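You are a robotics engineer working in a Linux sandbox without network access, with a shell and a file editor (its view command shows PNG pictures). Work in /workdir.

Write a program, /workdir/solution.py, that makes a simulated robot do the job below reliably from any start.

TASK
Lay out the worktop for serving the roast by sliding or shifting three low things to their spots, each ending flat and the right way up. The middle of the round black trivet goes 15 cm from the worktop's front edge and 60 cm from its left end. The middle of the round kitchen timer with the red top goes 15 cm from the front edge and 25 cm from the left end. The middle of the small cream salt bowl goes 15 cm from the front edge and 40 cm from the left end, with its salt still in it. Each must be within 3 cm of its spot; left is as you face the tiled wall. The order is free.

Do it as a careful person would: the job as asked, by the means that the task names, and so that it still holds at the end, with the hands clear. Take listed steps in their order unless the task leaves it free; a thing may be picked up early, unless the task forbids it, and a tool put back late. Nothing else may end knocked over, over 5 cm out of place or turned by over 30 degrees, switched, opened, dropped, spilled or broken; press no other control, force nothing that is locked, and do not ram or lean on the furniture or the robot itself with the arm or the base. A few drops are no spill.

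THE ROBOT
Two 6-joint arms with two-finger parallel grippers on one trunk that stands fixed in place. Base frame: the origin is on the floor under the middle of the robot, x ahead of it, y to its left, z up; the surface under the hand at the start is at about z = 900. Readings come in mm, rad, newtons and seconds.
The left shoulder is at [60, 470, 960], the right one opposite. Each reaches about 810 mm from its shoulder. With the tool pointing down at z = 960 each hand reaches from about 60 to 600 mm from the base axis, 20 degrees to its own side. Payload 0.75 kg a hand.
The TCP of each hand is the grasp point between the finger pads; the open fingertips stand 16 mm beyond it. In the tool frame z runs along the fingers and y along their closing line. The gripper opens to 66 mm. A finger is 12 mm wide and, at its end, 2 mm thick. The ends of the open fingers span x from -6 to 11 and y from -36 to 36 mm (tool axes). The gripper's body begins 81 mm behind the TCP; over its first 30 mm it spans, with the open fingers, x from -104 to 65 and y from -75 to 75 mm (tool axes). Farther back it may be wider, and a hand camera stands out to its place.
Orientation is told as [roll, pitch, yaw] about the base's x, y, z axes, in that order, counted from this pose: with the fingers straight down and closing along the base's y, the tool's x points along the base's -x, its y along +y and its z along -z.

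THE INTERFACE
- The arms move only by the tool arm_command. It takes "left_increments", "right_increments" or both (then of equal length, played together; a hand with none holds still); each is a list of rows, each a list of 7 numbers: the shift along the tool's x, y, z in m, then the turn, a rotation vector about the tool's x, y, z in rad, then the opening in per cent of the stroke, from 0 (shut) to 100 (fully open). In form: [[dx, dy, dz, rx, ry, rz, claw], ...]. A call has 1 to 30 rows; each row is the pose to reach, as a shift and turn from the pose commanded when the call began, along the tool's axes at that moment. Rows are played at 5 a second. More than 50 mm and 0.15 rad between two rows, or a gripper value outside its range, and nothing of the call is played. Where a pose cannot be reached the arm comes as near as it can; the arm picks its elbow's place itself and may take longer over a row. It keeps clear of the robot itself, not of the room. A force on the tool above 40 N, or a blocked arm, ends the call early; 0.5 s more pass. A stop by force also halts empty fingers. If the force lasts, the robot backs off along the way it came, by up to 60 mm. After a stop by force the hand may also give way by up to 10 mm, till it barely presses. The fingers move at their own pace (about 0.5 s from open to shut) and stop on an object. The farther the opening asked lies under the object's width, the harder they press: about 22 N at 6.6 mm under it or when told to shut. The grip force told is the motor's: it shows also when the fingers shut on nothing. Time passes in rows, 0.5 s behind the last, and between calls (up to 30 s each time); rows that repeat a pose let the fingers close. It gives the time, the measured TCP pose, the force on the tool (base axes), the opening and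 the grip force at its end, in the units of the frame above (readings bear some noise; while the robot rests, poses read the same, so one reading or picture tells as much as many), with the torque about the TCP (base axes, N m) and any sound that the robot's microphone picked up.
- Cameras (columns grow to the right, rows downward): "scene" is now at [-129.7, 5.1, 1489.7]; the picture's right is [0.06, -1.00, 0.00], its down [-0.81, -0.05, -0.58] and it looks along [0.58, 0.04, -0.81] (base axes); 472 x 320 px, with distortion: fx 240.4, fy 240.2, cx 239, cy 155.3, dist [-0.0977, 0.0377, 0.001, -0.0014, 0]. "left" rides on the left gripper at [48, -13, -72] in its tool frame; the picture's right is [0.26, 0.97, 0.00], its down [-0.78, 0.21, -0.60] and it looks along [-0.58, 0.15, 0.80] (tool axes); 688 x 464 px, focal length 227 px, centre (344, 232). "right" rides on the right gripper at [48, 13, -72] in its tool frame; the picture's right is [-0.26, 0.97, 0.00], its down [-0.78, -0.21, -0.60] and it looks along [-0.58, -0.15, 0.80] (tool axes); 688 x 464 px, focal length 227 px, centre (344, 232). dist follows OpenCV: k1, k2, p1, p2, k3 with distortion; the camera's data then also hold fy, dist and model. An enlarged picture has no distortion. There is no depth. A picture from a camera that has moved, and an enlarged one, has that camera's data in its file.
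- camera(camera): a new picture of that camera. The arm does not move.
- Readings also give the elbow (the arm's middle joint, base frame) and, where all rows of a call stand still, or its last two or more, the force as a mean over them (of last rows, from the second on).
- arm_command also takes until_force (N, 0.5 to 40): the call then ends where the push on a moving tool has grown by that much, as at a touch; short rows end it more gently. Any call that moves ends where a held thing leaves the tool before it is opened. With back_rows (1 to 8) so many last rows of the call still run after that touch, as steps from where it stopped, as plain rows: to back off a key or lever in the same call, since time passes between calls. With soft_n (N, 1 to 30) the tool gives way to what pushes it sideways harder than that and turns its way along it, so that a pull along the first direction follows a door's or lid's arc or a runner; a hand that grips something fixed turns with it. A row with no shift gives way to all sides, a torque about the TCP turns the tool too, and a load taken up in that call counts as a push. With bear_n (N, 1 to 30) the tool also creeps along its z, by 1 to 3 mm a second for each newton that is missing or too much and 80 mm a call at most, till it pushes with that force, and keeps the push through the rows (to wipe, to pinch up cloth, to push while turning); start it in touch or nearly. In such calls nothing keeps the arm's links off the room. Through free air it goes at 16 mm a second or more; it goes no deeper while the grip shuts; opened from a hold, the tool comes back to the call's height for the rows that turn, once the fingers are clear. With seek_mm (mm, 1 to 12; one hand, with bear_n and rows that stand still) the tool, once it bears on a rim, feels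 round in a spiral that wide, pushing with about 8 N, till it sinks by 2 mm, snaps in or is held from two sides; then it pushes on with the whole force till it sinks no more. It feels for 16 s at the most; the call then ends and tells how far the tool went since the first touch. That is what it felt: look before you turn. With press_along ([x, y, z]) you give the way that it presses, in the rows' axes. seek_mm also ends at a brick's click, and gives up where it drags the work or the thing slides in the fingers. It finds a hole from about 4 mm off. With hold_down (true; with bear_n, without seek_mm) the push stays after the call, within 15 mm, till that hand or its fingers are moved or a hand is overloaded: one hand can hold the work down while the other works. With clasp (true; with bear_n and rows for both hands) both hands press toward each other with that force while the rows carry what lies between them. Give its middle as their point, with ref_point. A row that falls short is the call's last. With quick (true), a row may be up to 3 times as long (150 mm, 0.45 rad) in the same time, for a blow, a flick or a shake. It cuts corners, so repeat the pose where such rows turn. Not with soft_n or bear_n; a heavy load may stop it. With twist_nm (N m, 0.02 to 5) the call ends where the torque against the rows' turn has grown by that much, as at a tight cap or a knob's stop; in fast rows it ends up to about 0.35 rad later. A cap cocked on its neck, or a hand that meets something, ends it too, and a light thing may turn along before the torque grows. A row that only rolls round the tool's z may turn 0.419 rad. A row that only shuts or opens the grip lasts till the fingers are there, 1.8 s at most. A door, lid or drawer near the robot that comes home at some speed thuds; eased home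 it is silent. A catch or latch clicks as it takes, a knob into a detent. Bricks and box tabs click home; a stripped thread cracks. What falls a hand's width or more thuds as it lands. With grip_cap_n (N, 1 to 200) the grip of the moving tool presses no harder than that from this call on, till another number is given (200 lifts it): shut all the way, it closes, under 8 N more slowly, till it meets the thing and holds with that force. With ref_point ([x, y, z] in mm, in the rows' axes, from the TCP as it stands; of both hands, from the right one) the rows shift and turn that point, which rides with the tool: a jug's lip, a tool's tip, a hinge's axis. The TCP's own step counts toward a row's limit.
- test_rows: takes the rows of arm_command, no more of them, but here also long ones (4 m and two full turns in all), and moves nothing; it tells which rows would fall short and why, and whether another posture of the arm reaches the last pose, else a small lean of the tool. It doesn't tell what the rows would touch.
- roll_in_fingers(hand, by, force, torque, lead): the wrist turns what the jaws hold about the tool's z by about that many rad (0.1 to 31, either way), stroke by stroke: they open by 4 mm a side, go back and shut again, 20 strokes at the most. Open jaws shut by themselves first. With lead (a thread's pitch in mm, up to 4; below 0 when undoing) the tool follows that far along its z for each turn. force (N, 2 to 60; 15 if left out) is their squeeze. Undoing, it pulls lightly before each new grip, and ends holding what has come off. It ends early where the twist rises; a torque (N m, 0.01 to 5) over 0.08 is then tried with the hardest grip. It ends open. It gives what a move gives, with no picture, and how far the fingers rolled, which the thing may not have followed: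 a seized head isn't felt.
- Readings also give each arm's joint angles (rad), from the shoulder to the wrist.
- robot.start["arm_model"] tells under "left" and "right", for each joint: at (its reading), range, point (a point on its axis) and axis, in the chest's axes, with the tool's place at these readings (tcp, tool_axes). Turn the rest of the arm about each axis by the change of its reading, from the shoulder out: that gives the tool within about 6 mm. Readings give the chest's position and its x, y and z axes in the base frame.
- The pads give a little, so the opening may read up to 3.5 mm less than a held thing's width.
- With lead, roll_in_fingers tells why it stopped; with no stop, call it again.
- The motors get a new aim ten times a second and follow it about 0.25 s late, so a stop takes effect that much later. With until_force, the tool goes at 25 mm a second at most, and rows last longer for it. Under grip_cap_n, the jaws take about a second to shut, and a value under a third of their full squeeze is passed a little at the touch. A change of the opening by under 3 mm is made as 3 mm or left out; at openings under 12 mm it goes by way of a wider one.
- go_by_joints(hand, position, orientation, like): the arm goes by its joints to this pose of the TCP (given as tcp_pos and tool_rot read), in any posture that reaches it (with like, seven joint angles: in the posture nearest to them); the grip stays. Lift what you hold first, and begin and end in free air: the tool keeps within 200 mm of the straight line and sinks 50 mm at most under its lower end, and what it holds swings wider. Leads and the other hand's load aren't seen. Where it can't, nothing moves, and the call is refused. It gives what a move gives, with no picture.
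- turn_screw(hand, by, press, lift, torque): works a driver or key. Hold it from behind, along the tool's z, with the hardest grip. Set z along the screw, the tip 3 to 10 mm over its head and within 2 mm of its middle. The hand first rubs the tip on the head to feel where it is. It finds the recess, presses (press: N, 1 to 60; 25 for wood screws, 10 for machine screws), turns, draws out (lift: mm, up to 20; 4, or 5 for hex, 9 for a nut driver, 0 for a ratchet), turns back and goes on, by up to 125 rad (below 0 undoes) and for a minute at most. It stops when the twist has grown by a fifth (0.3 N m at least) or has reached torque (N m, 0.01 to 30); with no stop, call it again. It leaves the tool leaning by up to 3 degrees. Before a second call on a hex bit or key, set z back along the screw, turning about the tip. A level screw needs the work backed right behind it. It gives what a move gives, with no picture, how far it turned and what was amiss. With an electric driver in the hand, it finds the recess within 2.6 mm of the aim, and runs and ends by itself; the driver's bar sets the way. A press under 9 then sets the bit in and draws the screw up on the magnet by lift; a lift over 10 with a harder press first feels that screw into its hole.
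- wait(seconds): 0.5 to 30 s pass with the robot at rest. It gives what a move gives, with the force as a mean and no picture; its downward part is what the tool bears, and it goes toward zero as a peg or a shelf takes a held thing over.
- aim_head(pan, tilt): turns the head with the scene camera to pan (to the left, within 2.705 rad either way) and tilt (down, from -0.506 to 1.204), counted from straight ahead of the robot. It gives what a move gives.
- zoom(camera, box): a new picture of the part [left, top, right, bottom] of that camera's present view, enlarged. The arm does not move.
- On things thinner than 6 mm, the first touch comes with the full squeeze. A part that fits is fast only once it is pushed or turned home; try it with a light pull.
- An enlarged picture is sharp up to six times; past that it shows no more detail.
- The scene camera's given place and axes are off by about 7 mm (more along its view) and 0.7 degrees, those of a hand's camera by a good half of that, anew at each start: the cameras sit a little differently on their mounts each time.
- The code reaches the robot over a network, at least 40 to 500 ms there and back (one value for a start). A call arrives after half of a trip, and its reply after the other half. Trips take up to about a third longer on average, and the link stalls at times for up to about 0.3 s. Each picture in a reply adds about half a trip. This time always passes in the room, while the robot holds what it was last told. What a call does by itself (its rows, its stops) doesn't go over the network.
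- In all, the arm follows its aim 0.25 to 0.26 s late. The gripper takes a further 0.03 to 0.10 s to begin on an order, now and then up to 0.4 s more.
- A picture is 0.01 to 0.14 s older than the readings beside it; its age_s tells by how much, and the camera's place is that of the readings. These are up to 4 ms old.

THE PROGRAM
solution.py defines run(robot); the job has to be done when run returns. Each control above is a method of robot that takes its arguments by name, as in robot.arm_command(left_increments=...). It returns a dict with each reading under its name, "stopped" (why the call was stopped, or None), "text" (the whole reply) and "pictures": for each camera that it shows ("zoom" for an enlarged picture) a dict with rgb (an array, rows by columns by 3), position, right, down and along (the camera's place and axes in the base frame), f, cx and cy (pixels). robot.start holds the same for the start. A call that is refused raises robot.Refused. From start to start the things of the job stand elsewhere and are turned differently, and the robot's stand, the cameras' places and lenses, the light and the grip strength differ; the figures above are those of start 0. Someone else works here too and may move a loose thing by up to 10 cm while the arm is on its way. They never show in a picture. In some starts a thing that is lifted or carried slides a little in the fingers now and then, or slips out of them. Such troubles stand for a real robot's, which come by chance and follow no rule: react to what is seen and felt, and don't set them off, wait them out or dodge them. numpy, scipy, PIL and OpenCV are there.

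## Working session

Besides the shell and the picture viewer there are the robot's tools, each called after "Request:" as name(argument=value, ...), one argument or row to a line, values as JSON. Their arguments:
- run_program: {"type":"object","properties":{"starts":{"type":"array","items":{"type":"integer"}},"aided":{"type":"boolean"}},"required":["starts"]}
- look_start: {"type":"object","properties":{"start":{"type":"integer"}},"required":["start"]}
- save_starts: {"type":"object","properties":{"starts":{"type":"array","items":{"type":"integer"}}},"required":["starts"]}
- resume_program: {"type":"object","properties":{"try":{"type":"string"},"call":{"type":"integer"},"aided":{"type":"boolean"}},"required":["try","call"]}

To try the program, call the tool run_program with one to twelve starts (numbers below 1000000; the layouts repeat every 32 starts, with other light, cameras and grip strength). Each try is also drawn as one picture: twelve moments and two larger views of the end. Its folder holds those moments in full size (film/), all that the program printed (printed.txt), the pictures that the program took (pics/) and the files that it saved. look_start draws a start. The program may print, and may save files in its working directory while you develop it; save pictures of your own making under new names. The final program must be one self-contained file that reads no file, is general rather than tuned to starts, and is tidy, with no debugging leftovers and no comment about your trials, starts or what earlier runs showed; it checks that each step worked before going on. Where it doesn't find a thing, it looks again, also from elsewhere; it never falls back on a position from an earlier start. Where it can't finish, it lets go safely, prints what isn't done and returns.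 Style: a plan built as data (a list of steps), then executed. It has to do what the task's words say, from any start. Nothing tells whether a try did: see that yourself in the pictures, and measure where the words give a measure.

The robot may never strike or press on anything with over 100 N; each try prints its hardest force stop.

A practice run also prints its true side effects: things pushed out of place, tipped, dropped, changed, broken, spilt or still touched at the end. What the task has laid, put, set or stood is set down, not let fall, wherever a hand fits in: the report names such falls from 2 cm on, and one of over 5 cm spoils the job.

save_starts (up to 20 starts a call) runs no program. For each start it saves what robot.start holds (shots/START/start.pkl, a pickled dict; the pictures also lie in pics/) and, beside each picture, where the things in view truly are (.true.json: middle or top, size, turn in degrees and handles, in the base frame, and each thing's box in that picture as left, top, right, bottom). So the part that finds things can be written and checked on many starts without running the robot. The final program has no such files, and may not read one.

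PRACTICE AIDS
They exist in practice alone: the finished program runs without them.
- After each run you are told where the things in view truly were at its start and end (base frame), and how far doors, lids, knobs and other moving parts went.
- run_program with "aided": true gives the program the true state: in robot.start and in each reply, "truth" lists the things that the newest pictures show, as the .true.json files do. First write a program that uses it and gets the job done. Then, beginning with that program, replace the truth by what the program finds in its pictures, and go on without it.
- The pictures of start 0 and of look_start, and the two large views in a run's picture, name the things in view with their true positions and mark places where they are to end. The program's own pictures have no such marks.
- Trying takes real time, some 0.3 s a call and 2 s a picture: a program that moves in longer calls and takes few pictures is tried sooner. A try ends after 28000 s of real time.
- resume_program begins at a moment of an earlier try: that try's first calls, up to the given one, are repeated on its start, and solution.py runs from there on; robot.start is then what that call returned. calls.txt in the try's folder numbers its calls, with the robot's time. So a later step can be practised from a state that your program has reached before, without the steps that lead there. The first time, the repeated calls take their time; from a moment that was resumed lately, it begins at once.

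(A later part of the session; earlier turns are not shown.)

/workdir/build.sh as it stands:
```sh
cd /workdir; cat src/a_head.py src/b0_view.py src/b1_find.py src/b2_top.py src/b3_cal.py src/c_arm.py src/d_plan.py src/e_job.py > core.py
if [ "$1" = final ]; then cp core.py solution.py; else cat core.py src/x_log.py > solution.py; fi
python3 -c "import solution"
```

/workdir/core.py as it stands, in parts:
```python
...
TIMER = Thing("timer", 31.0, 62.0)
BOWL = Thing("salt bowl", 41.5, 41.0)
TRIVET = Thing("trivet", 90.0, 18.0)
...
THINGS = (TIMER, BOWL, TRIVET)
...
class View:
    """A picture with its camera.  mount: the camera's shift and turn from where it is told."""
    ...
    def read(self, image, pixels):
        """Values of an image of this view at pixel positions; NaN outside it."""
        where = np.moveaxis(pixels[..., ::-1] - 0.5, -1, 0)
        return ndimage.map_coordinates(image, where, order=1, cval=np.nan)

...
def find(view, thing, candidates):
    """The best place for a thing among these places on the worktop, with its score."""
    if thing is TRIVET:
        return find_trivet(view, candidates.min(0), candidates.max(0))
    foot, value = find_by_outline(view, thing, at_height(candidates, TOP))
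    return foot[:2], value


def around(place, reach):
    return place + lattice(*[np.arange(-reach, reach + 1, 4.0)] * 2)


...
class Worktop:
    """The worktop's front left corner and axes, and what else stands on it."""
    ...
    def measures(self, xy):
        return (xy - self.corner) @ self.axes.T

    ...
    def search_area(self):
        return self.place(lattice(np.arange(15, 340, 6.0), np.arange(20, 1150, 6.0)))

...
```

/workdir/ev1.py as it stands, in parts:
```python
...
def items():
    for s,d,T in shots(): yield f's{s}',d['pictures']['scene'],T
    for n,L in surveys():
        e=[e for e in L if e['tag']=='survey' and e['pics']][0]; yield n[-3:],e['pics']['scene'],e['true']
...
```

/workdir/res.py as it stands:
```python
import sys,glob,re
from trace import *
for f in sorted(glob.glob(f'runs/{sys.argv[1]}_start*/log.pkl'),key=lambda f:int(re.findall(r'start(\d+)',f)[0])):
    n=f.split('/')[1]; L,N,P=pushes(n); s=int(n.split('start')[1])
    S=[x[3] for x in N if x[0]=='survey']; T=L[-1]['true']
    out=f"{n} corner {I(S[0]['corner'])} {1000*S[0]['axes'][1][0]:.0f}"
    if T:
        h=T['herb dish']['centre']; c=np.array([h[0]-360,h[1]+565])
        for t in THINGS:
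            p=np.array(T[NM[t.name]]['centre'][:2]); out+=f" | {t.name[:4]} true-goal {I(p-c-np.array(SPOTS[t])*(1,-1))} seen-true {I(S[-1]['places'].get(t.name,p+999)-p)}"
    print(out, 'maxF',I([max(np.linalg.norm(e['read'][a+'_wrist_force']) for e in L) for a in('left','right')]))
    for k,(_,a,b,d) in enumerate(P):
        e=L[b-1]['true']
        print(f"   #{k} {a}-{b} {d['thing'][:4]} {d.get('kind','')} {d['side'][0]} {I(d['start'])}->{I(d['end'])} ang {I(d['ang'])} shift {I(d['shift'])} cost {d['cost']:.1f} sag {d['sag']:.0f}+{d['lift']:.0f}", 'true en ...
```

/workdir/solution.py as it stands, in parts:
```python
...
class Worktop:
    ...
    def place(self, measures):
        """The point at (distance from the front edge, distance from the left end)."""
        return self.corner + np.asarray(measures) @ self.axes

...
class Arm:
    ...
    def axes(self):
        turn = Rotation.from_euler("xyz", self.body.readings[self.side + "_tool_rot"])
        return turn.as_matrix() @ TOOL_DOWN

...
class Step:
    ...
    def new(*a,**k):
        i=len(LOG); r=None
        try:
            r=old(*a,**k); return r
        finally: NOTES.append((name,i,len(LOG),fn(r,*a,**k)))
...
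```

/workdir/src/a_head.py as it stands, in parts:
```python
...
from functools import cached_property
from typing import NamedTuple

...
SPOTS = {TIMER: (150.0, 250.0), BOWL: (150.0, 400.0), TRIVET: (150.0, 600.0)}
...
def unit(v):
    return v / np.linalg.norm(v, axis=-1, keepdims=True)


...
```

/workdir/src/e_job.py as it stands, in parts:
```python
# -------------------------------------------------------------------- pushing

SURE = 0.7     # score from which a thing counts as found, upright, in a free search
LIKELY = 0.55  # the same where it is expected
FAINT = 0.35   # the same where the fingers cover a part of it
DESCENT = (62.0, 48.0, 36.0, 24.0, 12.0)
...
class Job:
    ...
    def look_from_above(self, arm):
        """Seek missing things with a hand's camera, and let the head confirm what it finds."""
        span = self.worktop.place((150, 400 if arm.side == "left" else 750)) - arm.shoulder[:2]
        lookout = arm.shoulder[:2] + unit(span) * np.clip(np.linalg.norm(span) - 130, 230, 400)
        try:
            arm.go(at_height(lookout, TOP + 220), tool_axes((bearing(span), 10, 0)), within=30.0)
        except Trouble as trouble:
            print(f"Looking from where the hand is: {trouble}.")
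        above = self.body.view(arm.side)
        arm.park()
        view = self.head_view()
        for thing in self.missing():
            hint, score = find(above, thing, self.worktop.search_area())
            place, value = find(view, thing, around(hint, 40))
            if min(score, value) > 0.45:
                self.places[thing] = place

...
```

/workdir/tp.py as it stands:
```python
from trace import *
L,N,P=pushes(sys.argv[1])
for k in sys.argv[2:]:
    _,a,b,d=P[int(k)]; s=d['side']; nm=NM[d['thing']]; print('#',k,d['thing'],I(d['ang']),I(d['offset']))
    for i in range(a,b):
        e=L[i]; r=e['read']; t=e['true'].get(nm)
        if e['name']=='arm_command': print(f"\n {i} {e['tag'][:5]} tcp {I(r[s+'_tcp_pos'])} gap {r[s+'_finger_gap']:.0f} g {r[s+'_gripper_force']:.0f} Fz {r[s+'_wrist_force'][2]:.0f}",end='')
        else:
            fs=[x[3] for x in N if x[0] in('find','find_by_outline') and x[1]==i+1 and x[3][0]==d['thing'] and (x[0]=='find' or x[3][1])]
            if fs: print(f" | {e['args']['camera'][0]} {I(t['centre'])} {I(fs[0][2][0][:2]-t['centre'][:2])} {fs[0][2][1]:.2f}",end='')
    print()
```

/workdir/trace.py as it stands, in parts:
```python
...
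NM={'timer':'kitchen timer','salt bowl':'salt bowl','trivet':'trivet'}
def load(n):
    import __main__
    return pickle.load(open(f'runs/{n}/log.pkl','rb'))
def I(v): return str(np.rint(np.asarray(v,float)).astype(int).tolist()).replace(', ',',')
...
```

Request:
run_program(
  starts=[7,18],
  aided=true,
)

```text
start 7: the program ran to its end; ended at 216 s after 171 calls; force stops 0; side effects: none; picture: runs/014_start7/film.png
truly, at the start (base frame, mm): kitchen timer middle [334.0, -30.0, 917.0], turned 117.0 degrees; salt bowl middle [385.0, -146.0, 920.0], turned 17.0 degrees; trivet middle [352.0, -348.0, 909.0], turned 109.0 degrees; dial middle [334.0, -30.0, 948.0], turned to 0.0 degrees (shut 0.0, open 355.0); red potato middle [563.0, 85.0, 939.0], turned -45.0 degrees; bay leaf middle [575.0, -165.0, 905.0], turned -86.0 degrees; herb dish middle [590.0, -165.0, 909.0], turned -90.0 degrees; bay leaf middle [604.0, -165.0, 905.0], turned -95.0 degrees; heat dial middle [536.0, -505.0, 972.0], turned to -60.0 degrees (shut -60.0, open 60.0); red potato middle [578.0, 182.0, 939.0], turned -61.0 degrees; top drawer unit drawer middle [462.0, 62.0, 779.0], slid to 0.0 (shut 0.0, open 475.0); red potato middle [638.0, 90.0, 941.0], turned 16.0 degrees; timer key middle [545.0, -569.0, 963.0], slid to -0.0 (shut 0.0, open 2.0); red potato middle [641.0, 171.0, 936.0], turned -72.0 degrees; wooden board middle [625.0, 215.0, 911.0], turned -87.0 degrees; garlic bulb middle [560.0, 335.0, 948.0], turned -90.0 degrees
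truly, at the end (base frame, mm): kitchen timer middle [376.0, 149.0, 917.0], turned 115.0 degrees; salt bowl middle [375.0, 0.0, 920.0], turned 24.0 degrees; trivet middle [379.0, -200.0, 909.0], turned 109.0 degrees; heat dial middle [536.0, -505.0, 972.0], turned to -60.0 degrees (shut -60.0, open 60.0); timer key middle [545.0, -569.0, 963.0], slid to -0.0 (shut 0.0, open 2.0); clear key middle [545.0, -608.0, 963.0], slid to -0.0 (shut 0.0, open 2.0); garlic bulb middle [560.0, 335.0, 948.0], turned -90.0 degrees; dial middle [376.0, 149.0, 948.0], turned to 0.0 degrees (shut 0.0, open 355.0)
truly, parts that move: dial turns from 0 (shut) to 355 (open) degrees: 0 at the start, 0 to 0 on the way, 0 at the end; heat dial turns from -60 (shut) to 60 (open) degrees: -60 at the start, -60 to -60 on the way, -60 at the end; top drawer unit drawer slides from 0 (shut) to 475 (open) mm: 0 at the start, 0 to 0 on the way, 0 at the end; timer key slides from 0 (shut) to 2 (open) mm: -0 at the start, -0 to -0 on the way, -0 at the end; clear key slides from 0 (shut) to 2 (open) mm: -0 at the start, -0 to -0 on the way, -0 at the end; second drawer unit drawer slides from 0 (shut) to 475 (open) mm: 0 at the start, 0 to 0 on the way, 0 at the end; left pantry cupboard door turns from 0 (shut) to 108 (open) degrees: 0 at the start, 0 to 0 on the way, 0 at the end
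lookout found {'timer': array([333., -30.]), 'salt bowl': array([ 385., -146.]), 'trivet': array([ 352., -350.])}
Done: the timer is 4 mm from its spot.
Done: the salt bowl is 5 mm from its spot.
Done: the trivet is 1 mm from its spot.

start 18: the program ran to its end; ended at 256 s after 216 calls; force stops 0; side effects: none; picture: runs/014_start18/film.png
truly, at the start (base frame, mm): kitchen timer middle [396.0, 244.0, 917.0], turned 127.0 degrees; salt bowl middle [330.0, 130.0, 920.0], turned -26.0 degrees; trivet middle [376.0, -230.0, 909.0], turned 149.0 degrees; dial middle [396.0, 244.0, 948.0], turned to 0.0 degrees (shut 0.0, open 355.0); red potato middle [563.0, 335.0, 939.0], turned -45.0 degrees; red potato middle [578.0, 432.0, 939.0], turned -61.0 degrees; red potato middle [638.0, 340.0, 941.0], turned 16.0 degrees; red potato middle [641.0, 421.0, 936.0], turned -72.0 degrees; top drawer unit drawer middle [462.0, 312.0, 779.0], slid to 0.0 (shut 0.0, open 475.0); wooden board middle [625.0, 465.0, 911.0], turned -87.0 degrees; heat dial middle [536.0, -255.0, 972.0], turned to -60.0 degrees (shut -60.0, open 60.0); bay leaf middle [575.0, 85.0, 905.0], turned -86.0 degrees; herb dish middle [590.0, 85.0, 909.0], turned -90.0 degrees; red potato middle [708.0, 340.0, 940.0], turned -11.0 degrees; bay leaf middle [604.0, 85.0, 905.0], turned -95.0 degrees; garlic bulb middle [560.0, 585.0, 948.0], turned -90.0 degrees
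truly, at the end (base frame, mm): kitchen timer middle [378.0, 398.0, 917.0], turned 126.0 degrees; salt bowl middle [378.0, 251.0, 920.0], turned -19.0 degrees; trivet middle [382.0, 50.0, 909.0], turned 152.0 degrees; dial middle [378.0, 398.0, 948.0], turned to 0.0 degrees (shut 0.0, open 355.0); garlic bulb middle [560.0, 585.0, 948.0], turned -90.0 degrees; red potato middle [578.0, 432.0, 939.0], turned -61.0 degrees; red potato middle [563.0, 335.0, 939.0], turned -45.0 degrees; heat dial middle [536.0, -255.0, 972.0], turned to -60.0 degrees (shut -60.0, open 60.0); wooden board middle [625.0, 465.0, 911.0], turned -87.0 degrees; red potato middle [641.0, 421.0, 936.0], turned -72.0 degrees; top drawer unit drawer middle [462.0, 312.0, 779.0], slid to 0.0 (shut 0.0, open 475.0); carrot middle [630.0, 510.0, 938.0], turned -6.0 degrees; red potato middle [638.0, 340.0, 941.0], turned 16.0 degrees; oval measuring spoon middle [656.0, -516.0, 904.0], turned -168.0 degrees
truly, parts that move: dial turns from 0 (shut) to 355 (open) degrees: 0 at the start, 0 to 0 on the way, 0 at the end; top drawer unit drawer slides from 0 (shut) to 475 (open) mm: 0 at the start, 0 to 0 on the way, 0 at the end; heat dial turns from -60 (shut) to 60 (open) degrees: -60 at the start, -60 to -60 on the way, -60 at the end; clear key slides from 0 (shut) to 2 (open) mm: -0 at the start, -0 to -0 on the way, -0 at the end; timer key slides from 0 (shut) to 2 (open) mm: -0 at the start, -0 to -0 on the way, -0 at the end; second drawer unit drawer slides from 0 (shut) to 475 (open) mm: 0 at the start, 0 to 0 on the way, 0 at the end
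lookout found {'timer': array([398., 245.]), 'salt bowl': array([570., 102.]), 'trivet': array([ 376., -232.])}
Looking again: the salt bowl is not where it should be.
Looking again: the timer is not before the fingers.
Done: the timer is 3 mm from its spot.
Done: the salt bowl is 4 mm from its spot.
Done: the trivet is 1 mm from its spot.
```

```bash
cd /workdir && python3 res.py 014; python3 tp.py 014_start18 1 | cut -c1-200 | head -14; cat > ev8.py <<'E'
import glob
from trace import *
R={t.name:[] for t in THINGS}
for f in sorted(glob.glob('runs/009_start*/log.pkl')+glob.glob('runs/01[0-2]*_start*/log.pkl')):
    n=f.split('/')[1]; L,N=load(n); S=[x for x in N if x[0]=='survey']
    for x in (S[0],S[-1]):
        e=[e for e in L[x[1]:x[2]] if e['name']=='camera'][-1]
        v=View(e['pics']['scene'],e['mount']); w=Worktop(x[3]['corner'],-x[3]['axes'][1]); A=w.search_area()
        for t in (TIMER,BOWL):
            p=x[3]['places'][t.name]; good=find(v,t,around(p,8))[1]
            q,bad=find(v,t,A[np.linalg.norm(A-p,axis=1)>60]); R[t.name].append((good,bad,*w.measures(q)))
        R['trivet'].append((find(v,TRIVET,around(x[3]['places']['trivet'],8))[1],0,0,0))
np.set_printoptions(precision=2)
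for k,r in R.items():
    r=np.array(r); print(k,'good',np.sort(r[:,0])[:5],'bad',r[np.argsort(-r[:,1])[:4],1:].tolist() and r[np.argsort(-r[:,1])[:4],1:].round(2).tolist())
E
python3 ev8.py
```

```text
014_start7 corner [230,399] -0 | time true-goal [-4,-1] seen-true [0,0] | salt true-goal [-5,0] seen-true [0,1] | triv true-goal [-1,0] seen-true [1,-1] maxF [25,21]
   #0 28-77 time Draw l [333,-30]->[380,149] ang [-120,35,0] shift [-6,-4] cost 0.4 sag 3+3 true end [376,149]
   #1 82-120 salt Draw r [385,-145]->[380,-1] ang [180,0,-20] shift [0,-4] cost 0.3 sag 3+2 true end [375,0]
   #2 125-163 triv Push r [352,-349]->[380,-201] ang [79,15,0] shift [0,3] cost 1.3 sag 3+0 true end [379,-200]
014_start18 corner [232,648] 0 | time true-goal [-2,-2] seen-true [2,2] | salt true-goal [-2,1] seen-true [1,-2] | triv true-goal [2,0] seen-true [1,-1] maxF [33,23]
   #0 28-31 time Draw l [398,245]->[382,398] ang [-90,35,0] shift [-4,-3] cost 0.3 sag 3+0 true end [396,244]
   #1 34-41 time Draw l [398,244]->[382,398] ang [-15,27,0] shift [4,0] cost 0.4 sag 3+0 true end [441,154]
   #2 45-104 time Draw l [443,153]->[382,398] ang [-120,35,0] shift [-6,-2] cost 0.5 sag 3+2 true end [378,398]
   #3 109-148 salt Draw l [330,129]->[382,248] ang [-180,0,-20] shift [-2,1] cost 0.3 sag 3+-1 true end [378,251]
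   #4 153-208 triv Push r [375,-232]->[382,48] ang [89,15,0] shift [1,11] cost 1.6 sag 1+0 true end [382,50]
# 1 timer [-15,27,0] [4,-1,26]

 34 hover tcp [351,258,1008] gap 66 g 0 Fz -2 | l [396,244,917] [9,1] 1.00 | s [396,244,917] [2,-1] 0.47 | l [396,244,917] [9,1] 1.00
 38 come_ tcp [361,257,990] gap 66 g 0 Fz 8 | s [421,194,917] [1,15] 0.45 | l [441,154,917] [-18,65] 0.33
timer good [0.93 0.94 0.94 0.94 0.94] bad [[0.37, 349.01, 1006.59], [0.37, 349.01, 1006.59], [0.25, 353.8, 1004.4], [0.21, 321.8, 129.6]]
salt bowl good [0.93 0.93 0.93 0.96 0.96] bad [[0.61, 342.0, 546.4], [0.61, 342.0, 546.0], [0.6, 342.0, 545.0], [0.6, 342.4, 545.4]]
trivet good [0.93 0.94 0.94 0.94 0.94] bad [[0.0, 0.0, 0.0], [0.0, 0.0, 0.0], [0.0, 0.0, 0.0], [0.0, 0.0, 0.0]]
```

```bash
cd /workdir && python3 - <<'E'
from trace import *
for n in('013_start12','013_start18','014_start7','014_start18'):
    L,N=load(n); w0=[x for x in N if x[0]=='survey'][0][3]; w=Worktop(w0['corner'],-w0['axes'][1]); A=w.search_area()
    for i,e in enumerate(L[:34]):
        if e['name']=='camera' and e['args']['camera']!='scene' and e['tag']=='survey':
            v=View(list(e['pics'].values())[0]); out=[]
            for t in THINGS:
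                p=np.array(L[0]['true'][NM[t.name]]['centre'][:2],float)
                q,s=find(v,t,A); q2,s2=find(v,t,around(p,30)); out.append(f"{t.name[:4]} free {I(q-p)} {s:.2f} true {I(q2-p)} {s2:.2f}")
            print(n,i,e['args']['camera'],' | '.join(out))
    print([(x[3][0][:4],I(x[3][2][0]),round(float(x[3][2][1]),2)) for x in N if x[0]=='find'][9:17])
E
```

```text
013_start12 17 left time free [-7,-5] 0.67 true [-7,-5] 0.67 | salt free [-13,-1] 1.00 true [-13,-1] 1.00 | triv free [-178,522] 0.24 true [-16,-4] 0.08
013_start12 22 right time free [-1,17] 0.35 true [-1,17] 0.35 | salt free [208,-47] 0.59 true [-2,12] 0.72 | triv free [-1,4] 0.89 true [-1,4] 0.89
[('time', '[455,135]', 0.67), ('time', '[465,141]', 0.95), ('salt', '[405,-30]', 1.0), ('salt', '[419,-30]', 0.98), ('triv', '[299,265]', 0.24), ('triv', '[268,262]', 0.21), ('triv', '[476,-253]', 0.89), ('triv', '[477,-259]', 0.97)]
013_start18 17 left time free [2,9] 0.97 true [2,9] 0.96 | salt free [3,10] 0.57 true [7,15] 0.69 | triv free [-129,617] 0.25 true [15,13] 0.00
013_start18 30 left time free [2,9] 0.96 true [2,9] 0.95 | salt free [4,9] 0.57 true [4,9] 0.57 | triv free [-129,618] 0.24 true [-43,-43] 0.00
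[('time', '[398,253]', 0.97), ('time', '[399,245]', 0.96), ('salt', '[333,140]', 0.57), ('salt', '[331,129]', 0.99), ('triv', '[247,387]', 0.25), ('triv', '[225,423]', 0.25), ('time', '[399,245]', 0.96), ('salt', '[331,129]', 0.99)]
014_start7 17 left time free [-3,3] 0.81 true [-2,3] 0.82 | salt free [-1,2] 0.97 true [-1,2] 0.97 | triv free [2,1] 0.27 true [2,0] 0.27
014_start7 22 right time free [175,73] 0.38 true [-10,11] 0.02 | salt free [156,-55] 0.57 true [-15,-33] 0.01 | triv free [-13,-12] 0.89 true [-13,-12] 0.89
[('time', '[331,-27]', 0.81), ('time', '[333,-30]', 0.97), ('salt', '[384,-144]', 0.97), ('salt', '[385,-146]', 0.99), ('triv', '[354,-347]', 0.27), ('triv', '[352,-349]', 0.96), ('triv', '[339,-360]', 0.89), ('triv', '[352,-350]', 0.96)]
014_start18 17 left time free [-2,12] 0.98 true [-2,12] 0.98 | salt free [241,-10] 0.45 true [1,15] 0.65 | triv free [100,722] 0.29 true [3,-33] 0.14
014_start18 22 right time free [155,154] 0.13 true [-20,40] 0.02 | salt free [4,439] 0.49 true [9,-13] 0.01 | triv free [13,5] 0.95 true [13,5] 0.95
[('time', '[394,256]', 0.98), ('time', '[398,245]', 0.96), ('salt', '[571,120]', 0.45), ('salt', '[570,102]', 0.55), ('triv', '[476,492]', 0.29), ('triv', '[472,501]', 0.12), ('triv', '[389,-225]', 0.95), ('triv', '[376,-232]', 0.95)]
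```

```bash
cd /workdir && python3 - <<'E'
s=open('src/e_job.py').read()
s=s.replace("SURE = 0.7     # score","SURE = 0.75    # score")
s=s.replace("            if min(score, value) > 0.45:","            if min(score, value) > FAINT and (score + value) / 2 > TWICE_SEEN:")
s=s.replace("LIKELY = 0.55  # the same where it is expected\n","TWICE_SEEN = 0.66  # the same where two cameras agree\nLIKELY = 0.55  # the same where it is expected\n")
s=s.replace("SURE = 0.75    # score","SURE = 0.75        # score").replace("LIKELY = 0.55  # the","LIKELY = 0.55      # the").replace("FAINT = 0.35   # the","FAINT = 0.35       # the")
open('src/e_job.py','w').write(s)
E
sh build.sh; python3 -m pyflakes core.py 2>&1 | head; awk 'length>115{print FILENAME": "FNR": "length}' core.py; sed -n '/^# -* the job/,$p' core.py; grep -c '' core.py
```

```text
python3.13: No module named pyflakes
# -------------------------------------------------------------------- the job

class Job:
    """The steps that a plan is made of."""

    def __init__(self, robot):
        self.body = Body(robot)
        self.arms = [Arm(self.body, side) for side in ("left", "right")]
        self.worktop = None
        self.places = {}
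        self.failures = []

    def clear_hands(self):
        for arm in self.arms:
            arm.park()

    def calibrate(self):
        views = []
        for pan in (-0.65, 0.65):
            self.body.aim(pan, 1.18)
            views.append(self.body.view())
        self.body.mount = calibrate_mount(views)

    def measure_worktop(self):
        """Look at the edges till two pictures agree."""
        found = []
        for pan, tilt in ((0.45, 0.9), (0.2, 0.9), (0.0, 1.0), (0.65, 1.0), (0.3, 0.75), (0.3, 1.1)):
            self.body.aim(pan, tilt)
            new = Worktop.measure(self.body.view())
            for old in found if new else ():
                if all(np.linalg.norm(new.place(spot) - old.place(spot)) < 6 for spot in SPOTS.values()):
                    self.worktop = Worktop((new.corner + old.corner) / 2, -unit(new.axes[1] + old.axes[1]))
                    return
            found += [new] if new else []
        raise Trouble("the worktop's edges were not found")

    def head_view(self, turn=0.0):
        middle = self.worktop.place((150, 560))
        self.body.aim(math.atan2(middle[1], middle[0] + 130) + turn, 0.88)
        return self.body.view()

    def missing(self):
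        return [thing for thing in THINGS if thing not in self.places]

    def survey(self):
        """Find the three things afresh, with the hands out of the way."""
        self.places = {}
        self.clear_hands()
        for turn in (0.0, -0.3, 0.3):
            view = self.head_view(turn)
            for thing in self.missing():
                place, value = find(view, thing, self.worktop.search_area())
                if value > SURE:
                    self.places[thing] = place
            if not self.missing():
                break
        for arm in self.arms:
            if self.missing():
                self.look_from_above(arm)
        if turn:
            view = self.head_view()
        self.worktop.see_clutter(view, self.places)
        self.worktop.see_cooker(view)

    def look_from_above(self, arm):
        """Seek missing things with a hand's camera, and let the head confirm what it finds."""
        span = self.worktop.place((150, 400 if arm.side == "left" else 750)) - arm.shoulder[:2]
        lookout = arm.shoulder[:2] + unit(span) * np.clip(np.linalg.norm(span) - 130, 230, 400)
        try:
            arm.go(at_height(lookout, TOP + 220), tool_axes((bearing(span), 10, 0)), within=30.0)
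        except Trouble as trouble:
            print(f"Looking from where the hand is: {trouble}.")
        above = self.body.view(arm.side)
        arm.park()
        view = self.head_view()
        for thing in self.missing():
            hint, score = find(above, thing, self.worktop.search_area())
            place, value = find(view, thing, around(hint, 40))
            if min(score, value) > FAINT and (score + value) / 2 > TWICE_SEEN:
                self.places[thing] = place

    def miss(self, thing):
        """How far the thing was last seen from its spot."""
        if thing not in self.places:
            return math.inf
        return np.linalg.norm(self.places[thing] - self.worktop.place(SPOTS[thing]))

    def next_stroke(self, things):
        """The first stroke for the first of these things that is off its spot and has a free way."""
        for thing in things:
            if thing in self.places and self.miss(thing) >= CLOSE_ENOUGH:
                planner = Planner(self.arms, self.worktop, self.places, thing, self.failures)
                route = planner.route(self.worktop.place(SPOTS[thing]))
                if route:
                    return route[0]
        return None

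    def slide(self, thing):
        """Push stroke by stroke, till the thing is seen on its spot.  Things due before it come first."""
        for _ in range(7):
            if self.missing():
                self.survey()
            if thing not in self.places:
                raise Trouble(f"the {thing.name} was not found")
            if self.miss(thing) < CLOSE_ENOUGH:
                return
            stroke = self.next_stroke(THINGS[:THINGS.index(thing) + 1])
            if not stroke:
                raise Trouble(f"there is no free way for the {thing.name}")
            try:
                (Draw if isinstance(stroke.hold, Pinch) else Push)(self, stroke).run()
            except Trouble as trouble:
                print(f"Looking again: {trouble}.")
                self.failures.append(stroke)
            self.survey()

    def report(self):
        for thing in THINGS:
            if thing not in self.places:
                print(f"Not done: the {thing.name} is not seen standing on its spot.")
            else:
                verdict = "Done" if self.miss(thing) < TOLERANCE - 5 else "Not done"
                print(f"{verdict}: the {thing.name} is {self.miss(thing):.0f} mm from its spot.")


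@dataclass(frozen=True)
class Step:
    action: object
    arguments: tuple = ()
    vital: bool = True  # without it the later steps make no sense


def build_plan():
    """The things go from left to right.  Later rounds take up what was blocked or has been moved."""
    preparation = [Step(Job.clear_hands), Step(Job.calibrate), Step(Job.measure_worktop)]
    one_round = [Step(Job.survey, vital=False)] + [Step(Job.slide, (thing,), vital=False) for thing in THINGS]
    return preparation + 3 * one_round + [Step(Job.clear_hands)]


def run(robot):
    job = Job(robot)
    for step in build_plan():
        try:
            step.action(job, *step.arguments)
        except Trouble as trouble:
            print(f"Could not {step.action.__name__.replace('_', ' ')}: {trouble}.")
            if step.vital:
                break
    job.report()
1130
```

```bash
cd /workdir && python3 - <<'E'
s=open('src/e_job.py').read()
s=s.replace("    action: object\n","    action: Callable\n")
s=s.replace('''            found += [new] if new else []
''','''            if new:
                found.append(new)
''').replace('''            for old in found if new else ():
                if all(np.linalg.norm(new.place(spot) - old.place(spot)) < 6 for spot in SPOTS.values()):
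                    self.worktop = Worktop((new.corner + old.corner) / 2, -unit(new.axes[1] + old.axes[1]))
                    return
            if new:
                found.append(new)
''','''            if new is None:
                continue
            for old in found:
                if all(np.linalg.norm(new.place(spot) - old.place(spot)) < 6 for spot in SPOTS.values()):
                    self.worktop = Worktop((new.corner + old.corner) / 2, -unit(new.axes[1] + old.axes[1]))
                    return
            found.append(new)
''')
s=s.replace('"""Push stroke by stroke, till','"""Go stroke by stroke, till')
s=s.replace("# -------------------------------------------------------------------- pushing","# ------------------------------------------------------- carrying out a stroke")
open('src/e_job.py','w').write(s)
s=open('src/a_head.py').read()
s=s.replace("from typing import NamedTuple","from typing import Callable, NamedTuple")
open('src/a_head.py','w').write(s)
E
sh build.sh final; python3 - <<'E'
import ast,re
src=open('/workdir/solution.py').read(); t=ast.parse(src)
names=set()
for n in ast.walk(t):
    if isinstance(n,(ast.FunctionDef,ast.ClassDef)): names.add(n.name)
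    if isinstance(n,ast.Name) and isinstance(n.ctx,ast.Store): names.add(n.id)
    if isinstance(n,ast.Attribute) and isinstance(n.ctx,ast.Store): names.add(n.attr)
    if isinstance(n,ast.alias): names.add(n.asname or n.name)
    if isinstance(n,ast.arg): names.add(n.arg)
print([n for n in names if len(re.findall(r'\b'+n+r'\b',src))<2])
E
cat > judge.py <<'E'
E
```

```text
['_course', 'size']
```

Request:
run_program(
  starts=[24,25,26,27,28,29,30,31],
  aided=false,
)

```text
start 24: the program ran to its end; ended at 294 s after 244 calls; force stops 0; side effects: none; picture: runs/015_start24/film.png
truly, at the start (base frame, mm): kitchen timer middle [453.0, 61.0, 917.0], turned 75.0 degrees; salt bowl middle [465.0, -71.0, 920.0], turned 76.0 degrees; trivet middle [450.0, -282.0, 909.0], turned 10.0 degrees; dial middle [453.0, 61.0, 948.0], turned to 0.0 degrees (shut 0.0, open 355.0); red potato middle [663.0, 135.0, 939.0], turned -45.0 degrees; top drawer unit drawer middle [562.0, 112.0, 779.0], slid to 0.0 (shut 0.0, open 475.0); bay leaf middle [675.0, -115.0, 905.0], turned -86.0 degrees
truly, at the end (base frame, mm): kitchen timer middle [483.0, 203.0, 917.0], turned 86.0 degrees; salt bowl middle [478.0, 47.0, 920.0], turned 83.0 degrees; trivet middle [479.0, -153.0, 909.0], turned 14.0 degrees; dial middle [483.0, 203.0, 948.0], turned to 0.0 degrees (shut 0.0, open 355.0); heat dial middle [636.0, -455.0, 972.0], turned to -60.0 degrees (shut -60.0, open 60.0); timer key middle [645.0, -519.0, 963.0], slid to -0.0 (shut 0.0, open 2.0); clear key middle [645.0, -558.0, 963.0], slid to -0.0 (shut 0.0, open 2.0); garlic bulb middle [660.0, 385.0, 948.0], turned -90.0 degrees
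truly, parts that move: dial turns from 0 (shut) to 355 (open) degrees: 0 at the start, 0 to 0.2 on the way, 0 at the end; top drawer unit drawer slides from 0 (shut) to 475 (open) mm: 0 at the start, 0 to 0 on the way, 0 at the end; heat dial turns from -60 (shut) to 60 (open) degrees: -60 at the start, -60 to -60 on the way, -60 at the end; second drawer unit drawer slides from 0 (shut) to 475 (open) mm: 0 at the start, 0 to 0 on the way, 0 at the end; left pantry cupboard door turns from 0 (shut) to 108 (open) degrees: 0 at the start, 0 to 0 on the way, 0 at the end; timer key slides from 0 (shut) to 2 (open) mm: -0 at the start, -0 to -0 on the way, -0 at the end; clear key slides from 0 (shut) to 2 (open) mm: -0 at the start, -0 to -0 on the way, -0 at the end
Looking again: the timer is not before the fingers.
Done: the timer is 7 mm from its spot.
Done: the salt bowl is 3 mm from its spot.
Done: the trivet is 4 mm from its spot.

start 25: the program ran to its end; ended at 201 s after 151 calls; force stops 0; side effects: none; picture: runs/015_start25/film.png
truly, at the start (base frame, mm): kitchen timer middle [431.0, 218.0, 917.0], turned -96.0 degrees; salt bowl middle [420.0, 41.0, 920.0], turned 169.0 degrees; trivet middle [363.0, -266.0, 909.0], turned -141.0 degrees; dial middle [431.0, 218.0, 948.0], turned to 0.0 degrees (shut 0.0, open 355.0); red potato middle [563.0, 235.0, 939.0], turned -45.0 degrees; bay leaf middle [575.0, -15.0, 905.0], turned -86.0 degrees; red potato middle [578.0, 332.0, 939.0], turned -61.0 degrees; herb dish middle [590.0, -15.0, 909.0], turned -90.0 degrees; bay leaf middle [604.0, -15.0, 905.0], turned -95.0 degrees; heat dial middle [535.0, -355.0, 972.0], turned to -60.0 degrees (shut -60.0, open 60.0); top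 drawer unit drawer middle [462.0, 212.0, 779.0], slid to 0.0 (shut 0.0, open 475.0); red potato middle [638.0, 240.0, 941.0], turned 16.0 degrees; red potato middle [641.0, 321.0, 936.0], turned -72.0 degrees; wooden board middle [625.0, 365.0, 911.0], turned -87.0 degrees; garlic bulb middle [560.0, 485.0, 948.0], turned -90.0 degrees
truly, at the end (base frame, mm): kitchen timer middle [381.0, 298.0, 917.0], turned -91.0 degrees; salt bowl middle [379.0, 150.0, 920.0], turned 174.0 degrees; trivet middle [380.0, -50.0, 909.0], turned -137.0 degrees; dial middle [381.0, 298.0, 948.0], turned to 0.0 degrees (shut 0.0, open 355.0); clear key middle [545.0, -458.0, 963.0], slid to -0.0 (shut 0.0, open 2.0); timer key middle [545.0, -419.0, 963.0], slid to -0.0 (shut 0.0, open 2.0); garlic bulb middle [560.0, 485.0, 948.0], turned -90.0 degrees; heat dial middle [535.0, -355.0, 972.0], turned to -60.0 degrees (shut -60.0, open 60.0); red potato middle [578.0, 332.0, 939.0], turned -61.0 degrees; red potato middle [563.0, 235.0, 939.0], turned -45.0 degrees; wooden board middle [625.0, 365.0, 911.0], turned -87.0 degrees; carrot middle [630.0, 410.0, 938.0], turned -6.0 degrees
truly, parts that move: dial turns from 0 (shut) to 355 (open) degrees: 0 at the start, 0 to 0 on the way, 0 at the end; heat dial turns from -60 (shut) to 60 (open) degrees: -60 at the start, -60 to -60 on the way, -60 at the end; top drawer unit drawer slides from 0 (shut) to 475 (open) mm: 0 at the start, 0 to 0 on the way, 0 at the end; clear key slides from 0 (shut) to 2 (open) mm: -0 at the start, -0 to -0 on the way, -0 at the end; timer key slides from 0 (shut) to 2 (open) mm: -0 at the start, -0 to -0 on the way, -0 at the end; second drawer unit drawer slides from 0 (shut) to 475 (open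) mm: 0 at the start, 0 to 0 on the way, 0 at the end; left pantry cupboard door turns from 0 (shut) to 108 (open) degrees: 0 at the start, 0 to 0 on the way, 0 at the end
Done: the timer is 1 mm from its spot.
Done: the salt bowl is 1 mm from its spot.
Done: the trivet is 1 mm from its spot.

start 26: the program ran to its end; ended at 221 s after 153 calls; force stops 0; side effects: none; picture: runs/015_start26/film.png
truly, at the start (base frame, mm): kitchen timer middle [362.0, 29.0, 917.0], turned 150.0 degrees; salt bowl middle [412.0, -190.0, 920.0], turned 24.0 degrees; trivet middle [459.0, -477.0, 909.0], turned 66.0 degrees; dial middle [362.0, 29.0, 948.0], turned to 0.0 degrees (shut 0.0, open 355.0); red potato middle [613.0, 35.0, 939.0], turned -45.0 degrees; top drawer unit drawer middle [512.0, 12.0, 779.0], slid to 0.0 (shut 0.0, open 475.0); red potato middle [628.0, 132.0, 939.0], turned -61.0 degrees; red potato middle [688.0, 40.0, 941.0], turned 16.0 degrees; bay leaf middle [625.0, -215.0, 905.0], turned -86.0 degrees; garlic bulb middle [610.0, 285.0, 948.0], turned -90.0 degrees; red potato middle [691.0, 121.0, 936.0], turned -72.0 degrees; herb dish middle [640.0, -215.0, 909.0], turned -90.0 degrees; wooden board middle [675.0, 165.0, 911.0], turned -87.0 degrees
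truly, at the end (base frame, mm): kitchen timer middle [431.0, 97.0, 917.0], turned 145.0 degrees; salt bowl middle [430.0, -52.0, 920.0], turned 32.0 degrees; trivet middle [432.0, -251.0, 909.0], turned 65.0 degrees; heat dial middle [585.0, -555.0, 972.0], turned to -60.0 degrees (shut -60.0, open 60.0); timer key middle [595.0, -619.0, 963.0], slid to -0.0 (shut 0.0, open 2.0); clear key middle [595.0, -658.0, 963.0], slid to -0.0 (shut 0.0, open 2.0); garlic bulb middle [610.0, 285.0, 948.0], turned -90.0 degrees
truly, parts that move: dial turns from 0 (shut) to 355 (open) degrees: 0 at the start, 0 to 0 on the way, 0 at the end; top drawer unit drawer slides from 0 (shut) to 475 (open) mm: 0 at the start, 0 to 0 on the way, 0 at the end; heat dial turns from -60 (shut) to 60 (open) degrees: -60 at the start, -60 to -60 on the way, -60 at the end; clear key slides from 0 (shut) to 2 (open) mm: -0 at the start, -0 to -0 on the way, -0 at the end; timer key slides from 0 (shut) to 2 (open) mm: -0 at the start, -0 to -0 on the way, -0 at the end; second drawer unit drawer slides from 0 (shut) to 475 (open) mm: 0 at the start, 0 to 0 on the way, 0 at the end; left pantry cupboard door turns from 0 (shut) to 108 (open) degrees: 0 at the start, 0 to 0 on the way, 0 at the end
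Done: the timer is 2 mm from its spot.
Done: the salt bowl is 2 mm from its spot.
Done: the trivet is 2 mm from its spot.

start 27: the program ran to its end; ended at 204 s after 191 calls; force stops 0; side effects: none; picture: runs/015_start27/film.png
truly, at the start (base frame, mm): kitchen timer middle [421.0, 249.0, 917.0], turned -147.0 degrees; salt bowl middle [436.0, 63.0, 920.0], turned -131.0 degrees; trivet middle [464.0, -254.0, 909.0], turned -10.0 degrees; dial middle [421.0, 249.0, 948.0], turned to 0.0 degrees (shut 0.0, open 355.0); red potato middle [613.0, 285.0, 939.0], turned -45.0 degrees; red potato middle [628.0, 382.0, 939.0], turned -61.0 degrees; top drawer unit drawer middle [512.0, 262.0, 779.0], slid to 0.0 (shut 0.0, open 475.0); red potato middle [688.0, 290.0, 941.0], turned 16.0 degrees; bay leaf middle [625.0, 35.0, 905.0], turned -86.0 degrees; herb dish middle [640.0, 35.0, 909.0], turned -90.0 degrees; red potato middle [691.0, 371.0, 936.0], turned -72.0 degrees; bay leaf middle [654.0, 35.0, 905.0], turned -95.0 degrees; wooden board middle [675.0, 415.0, 911.0], turned -87.0 degrees; garlic bulb middle [610.0, 535.0, 948.0], turned -90.0 degrees; red potato middle [759.0, 290.0, 940.0], turned -11.0 degrees
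truly, at the end (base frame, mm): kitchen timer middle [433.0, 350.0, 917.0], turned -143.0 degrees; salt bowl middle [436.0, 198.0, 920.0], turned -133.0 degrees; trivet middle [431.0, -2.0, 909.0], turned -6.0 degrees; dial middle [433.0, 350.0, 948.0], turned to 0.0 degrees (shut 0.0, open 355.0); clear key middle [595.0, -408.0, 963.0], slid to -0.0 (shut 0.0, open 2.0); garlic bulb middle [610.0, 535.0, 948.0], turned -90.0 degrees; timer key middle [595.0, -369.0, 963.0], slid to -0.0 (shut 0.0, open 2.0); heat dial middle [585.0, -305.0, 972.0], turned to -60.0 degrees (shut -60.0, open 60.0); red potato middle [628.0, 382.0, 939.0], turned -61.0 degrees; red potato middle [613.0, 285.0, 939.0], turned -45.0 degrees
truly, parts that move: dial turns from 0 (shut) to 355 (open) degrees: 0 at the start, 0 to 0 on the way, 0 at the end; top drawer unit drawer slides from 0 (shut) to 475 (open) mm: 0 at the start, 0 to 0 on the way, 0 at the end; clear key slides from 0 (shut) to 2 (open) mm: -0 at the start, -0 to -0 on the way, -0 at the end; heat dial turns from -60 (shut) to 60 (open) degrees: -60 at the start, -60 to -60 on the way, -60 at the end; timer key slides from 0 (shut) to 2 (open) mm: -0 at the start, -0 to -0 on the way, -0 at the end; second drawer unit drawer slides from 0 (shut) to 475 (open) mm: 0 at the start, 0 to 0 on the way, 0 at the end; left pantry cupboard door turns from 0 (shut) to 108 (open) degrees: 0 at the start, 0 to 0 on the way, 0 at the end
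Done: the timer is 6 mm from its spot.
Done: the salt bowl is 5 mm from its spot.
Done: the trivet is 1 mm from its spot.

start 28: the program ran to its end; ended at 274 s after 184 calls; force stops 0; side effects: none; picture: runs/015_start28/film.png
truly, at the start (base frame, mm): kitchen timer middle [340.0, 20.0, 917.0], turned -100.0 degrees; salt bowl middle [435.0, -113.0, 920.0], turned -40.0 degrees; trivet middle [433.0, -326.0, 909.0], turned -129.0 degrees; dial middle [340.0, 20.0, 948.0], turned to 0.0 degrees (shut 0.0, open 355.0); red potato middle [613.0, 85.0, 939.0], turned -45.0 degrees; bay leaf middle [625.0, -165.0, 905.0], turned -86.0 degrees; herb dish middle [640.0, -165.0, 909.0], turned -90.0 degrees; top drawer unit drawer middle [512.0, 62.0, 779.0], slid to 0.0 (shut 0.0, open 475.0); red potato middle [628.0, 182.0, 939.0], turned -61.0 degrees; bay leaf middle [654.0, -165.0, 905.0], turned -95.0 degrees; red potato middle [688.0, 90.0, 941.0], turned 16.0 degrees; garlic bulb middle [610.0, 335.0, 948.0], turned -90.0 degrees
truly, at the end (base frame, mm): kitchen timer middle [424.0, 152.0, 917.0], turned -108.0 degrees; salt bowl middle [429.0, -1.0, 920.0], turned -38.0 degrees; trivet middle [431.0, -199.0, 909.0], turned -129.0 degrees; heat dial middle [585.0, -505.0, 972.0], turned to -60.0 degrees (shut -60.0, open 60.0); timer key middle [595.0, -569.0, 963.0], slid to -0.0 (shut 0.0, open 2.0); clear key middle [595.0, -608.0, 963.0], slid to -0.0 (shut 0.0, open 2.0); dial middle [424.0, 152.0, 948.0], turned to 0.0 degrees (shut 0.0, open 355.0); garlic bulb middle [610.0, 335.0, 948.0], turned -90.0 degrees
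truly, parts that move: dial turns from 0 (shut) to 355 (open) degrees: 0 at the start, 0 to 0 on the way, 0 at the end; top drawer unit drawer slides from 0 (shut) to 475 (open) mm: 0 at the start, 0 to 0 on the way, 0 at the end; heat dial turns from -60 (shut) to 60 (open) degrees: -60 at the start, -60 to -60 on the way, -60 at the end; timer key slides from 0 (shut) to 2 (open) mm: -0 at the start, -0 to -0 on the way, -0 at the end; clear key slides from 0 (shut) to 2 (open) mm: -0 at the start, -0 to -0 on the way, -0 at the end; second drawer unit drawer slides from 0 (shut) to 475 (open) mm: 0 at the start, 0 to 0 on the way, 0 at the end; left pantry cupboard door turns from 0 (shut) to 108 (open) degrees: 0 at the start, 0 to 0 on the way, 0 at the end
Looking again: the timer is not before the fingers.
Looking again: the trivet has left the fingers.
Done: the timer is 7 mm from its spot.
Done: the salt bowl is 2 mm from its spot.
Done: the trivet is 1 mm from its spot.

start 29: the program ran to its end; ended at 211 s after 179 calls; force stops 0; side effects: none; picture: runs/015_start29/film.png
truly, at the start (base frame, mm): kitchen timer middle [449.0, 109.0, 917.0], turned 16.0 degrees; salt bowl middle [434.0, -3.0, 920.0], turned -48.0 degrees; trivet middle [367.0, -313.0, 909.0], turned 47.0 degrees; dial middle [449.0, 109.0, 948.0], turned to 0.0 degrees (shut 0.0, open 355.0); red potato middle [563.0, 235.0, 939.0], turned -45.0 degrees; red potato middle [578.0, 332.0, 939.0], turned -61.0 degrees; bay leaf middle [575.0, -15.0, 905.0], turned -86.0 degrees; herb dish middle [590.0, -15.0, 909.0], turned -90.0 degrees; top drawer unit drawer middle [462.0, 212.0, 779.0], slid to 0.0 (shut 0.0, open 475.0); red potato middle [638.0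, 240.0, 941.0], turned 16.0 degrees; heat dial middle [535.0, -355.0, 972.0], turned to -60.0 degrees (shut -60.0, open 60.0); bay leaf middle [604.0, -15.0, 905.0], turned -95.0 degrees; red potato middle [641.0, 321.0, 936.0], turned -72.0 degrees; wooden board middle [625.0, 365.0, 911.0], turned -87.0 degrees; garlic bulb middle [560.0, 485.0, 948.0], turned -90.0 degrees; red potato middle [709.0, 240.0, 940.0], turned -11.0 degrees
truly, at the end (base frame, mm): kitchen timer middle [379.0, 301.0, 917.0], turned 18.0 degrees; salt bowl middle [381.0, 151.0, 920.0], turned -48.0 degrees; trivet middle [379.0, -48.0, 909.0], turned 50.0 degrees; dial middle [379.0, 301.0, 948.0], turned to 0.0 degrees (shut 0.0, open 355.0); clear key middle [545.0, -458.0, 963.0], slid to -0.0 (shut 0.0, open 2.0); garlic bulb middle [560.0, 485.0, 948.0], turned -90.0 degrees; timer key middle [545.0, -419.0, 963.0], slid to -0.0 (shut 0.0, open 2.0); heat dial middle [535.0, -355.0, 972.0], turned to -60.0 degrees (shut -60.0, open 60.0); red potato middle [578.0, 332.0, 939.0], turned -61.0 degrees; red potato middle [563.0, 235.0, 939.0], turned -45.0 degrees; wooden board middle [625.0, 365.0, 911.0], turned -87.0 degrees; carrot middle [630.0, 410.0, 938.0], turned -6.0 degrees; onion middle [680.0, 480.0, 961.0], turned -90.0 degrees; red potato middle [641.0, 321.0, 936.0], turned -72.0 degrees
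truly, parts that move: dial turns from 0 (shut) to 355 (open) degrees: 0 at the start, 0 to 0 on the way, 0 at the end; top drawer unit drawer slides from 0 (shut) to 475 (open) mm: 0 at the start, 0 to 0 on the way, 0 at the end; heat dial turns from -60 (shut) to 60 (open) degrees: -60 at the start, -60 to -60 on the way, -60 at the end; clear key slides from 0 (shut) to 2 (open) mm: -0 at the start, -0 to -0 on the way, -0 at the end; timer key slides from 0 (shut) to 2 (open) mm: -0 at the start, -0 to -0 on the way, -0 at the end; second drawer unit drawer slides from 0 (shut) to 475 (open) mm: 0 at the start, 0 to 0 on the way, 0 at the end; right pantry cupboard door turns from 0 (shut) to 108 (open) degrees: 0 at the start, 0 to 0 on the way, 0 at the end; left pantry cupboard door turns from 0 (shut) to 108 (open) degrees: 0 at the start, 0 to 0 on the way, 0 at the end
Done: the timer is 3 mm from its spot.
Done: the salt bowl is 2 mm from its spot.
Done: the trivet is 2 mm from its spot.

start 30: the program ran to its end; ended at 165 s after 146 calls; force stops 0; side effects: none; picture: runs/015_start30/film.png
truly, at the start (base frame, mm): kitchen timer middle [431.0, 90.0, 917.0], turned -11.0 degrees; salt bowl middle [405.0, -54.0, 920.0], turned -12.0 degrees; trivet middle [342.0, -327.0, 909.0], turned 104.0 degrees; dial middle [431.0, 90.0, 948.0], turned to 0.0 degrees (shut 0.0, open 355.0); red potato middle [563.0, 135.0, 939.0], turned -45.0 degrees; bay leaf middle [575.0, -115.0, 905.0], turned -86.0 degrees; red potato middle [578.0, 232.0, 939.0], turned -61.0 degrees; top drawer unit drawer middle [462.0, 112.0, 779.0], slid to 0.0 (shut 0.0, open 475.0); herb dish middle [590.0, -115.0, 909.0], turned -90.0 degrees;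 bay leaf middle [604.0, -115.0, 905.0], turned -95.0 degrees; red potato middle [638.0, 140.0, 941.0], turned 16.0 degrees; red potato middle [641.0, 221.0, 936.0], turned -72.0 degrees; wooden board middle [625.0, 265.0, 911.0], turned -87.0 degrees; garlic bulb middle [560.0, 385.0, 948.0], turned -90.0 degrees; heat dial middle [536.0, -455.0, 972.0], turned to -60.0 degrees (shut -60.0, open 60.0)
truly, at the end (base frame, mm): kitchen timer middle [378.0, 201.0, 917.0], turned -15.0 degrees; salt bowl middle [379.0, 51.0, 920.0], turned -5.0 degrees; trivet middle [380.0, -151.0, 909.0], turned 108.0 degrees; heat dial middle [536.0, -455.0, 972.0], turned to -60.0 degrees (shut -60.0, open 60.0); timer key middle [545.0, -519.0, 963.0], slid to -0.0 (shut 0.0, open 2.0); clear key middle [545.0, -558.0, 963.0], slid to -0.0 (shut 0.0, open 2.0); dial middle [378.0, 201.0, 948.0], turned to 0.0 degrees (shut 0.0, open 355.0); garlic bulb middle [560.0, 385.0, 948.0], turned -90.0 degrees; red potato middle [578.0, 232.0, 939.0], turned -61.0 degrees; slow cooker pot middle [700.0, -500.0, 1036.0], turned -90.0 degrees
truly, parts that move: dial turns from 0 (shut) to 355 (open) degrees: 0 at the start, 0 to 0 on the way, 0 at the end; top drawer unit drawer slides from 0 (shut) to 475 (open) mm: 0 at the start, 0 to 0 on the way, 0 at the end; heat dial turns from -60 (shut) to 60 (open) degrees: -60 at the start, -60 to -60 on the way, -60 at the end; timer key slides from 0 (shut) to 2 (open) mm: -0 at the start, -0 to -0 on the way, -0 at the end; clear key slides from 0 (shut) to 2 (open) mm: -0 at the start, -0 to -0 on the way, -0 at the end; second drawer unit drawer slides from 0 (shut) to 475 (open) mm: 0 at the start, 0 to 0 on the way, 0 at the end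; left pantry cupboard door turns from 0 (shut) to 108 (open) degrees: 0 at the start, 0 to 0 on the way, 0 at the end
Done: the timer is 4 mm from its spot.
Done: the salt bowl is 3 mm from its spot.
Done: the trivet is 1 mm from its spot.

start 31: the program ran to its end; ended at 305 s after 243 calls; force stops 0; side effects: none; picture: runs/015_start31/film.png
truly, at the start (base frame, mm): kitchen timer middle [539.0, 195.0, 917.0], turned 150.0 degrees; salt bowl middle [450.0, 43.0, 920.0], turned 173.0 degrees; trivet middle [457.0, -294.0, 909.0], turned -127.0 degrees; dial middle [539.0, 195.0, 948.0], turned to 0.0 degrees (shut 0.0, open 355.0); bay leaf middle [675.0, -15.0, 905.0], turned -86.0 degrees; herb dish middle [690.0, -15.0, 909.0], turned -90.0 degrees
truly, at the end (base frame, mm): kitchen timer middle [478.0, 297.0, 917.0], turned 156.0 degrees; salt bowl middle [479.0, 147.0, 920.0], turned 157.0 degrees; trivet middle [479.0, -48.0, 909.0], turned -126.0 degrees; dial middle [478.0, 297.0, 948.0], turned to 0.1 degrees (shut 0.0, open 355.0); clear key middle [645.0, -458.0, 963.0], slid to -0.0 (shut 0.0, open 2.0); timer key middle [645.0, -419.0, 963.0], slid to -0.0 (shut 0.0, open 2.0); heat dial middle [636.0, -355.0, 972.0], turned to -60.0 degrees (shut -60.0, open 60.0); garlic bulb middle [660.0, 485.0, 948.0], turned -90.0 degrees
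truly, parts that move: dial turns from 0 (shut) to 355 (open) degrees: 0 at the start, 0 to 0.1 on the way, 0.1 at the end; heat dial turns from -60 (shut) to 60 (open) degrees: -60 at the start, -60 to -60 on the way, -60 at the end; clear key slides from 0 (shut) to 2 (open) mm: -0 at the start, -0 to -0 on the way, -0 at the end; timer key slides from 0 (shut) to 2 (open) mm: -0 at the start, -0 to -0 on the way, -0 at the end; top drawer unit drawer slides from 0 (shut) to 475 (open) mm: 0 at the start, 0 to 0 on the way, 0 at the end; second drawer unit drawer slides from 0 (shut) to 475 (open) mm: 0 at the start, 0 to 0 on the way, 0 at the end; right pantry cupboard door turns from 0 (shut) to 108 (open) degrees: 0 at the start, 0 to 0 on the way, 0 at the end; left pantry cupboard door turns from 0 (shut) to 108 (open) degrees: 0 at the start, 0 to 0 on the way, 0 at the end
Looking again: the timer is not where it should be.
Done: the timer is 2 mm from its spot.
Done: the salt bowl is 4 mm from its spot.
Done: the trivet is 1 mm from its spot.
```

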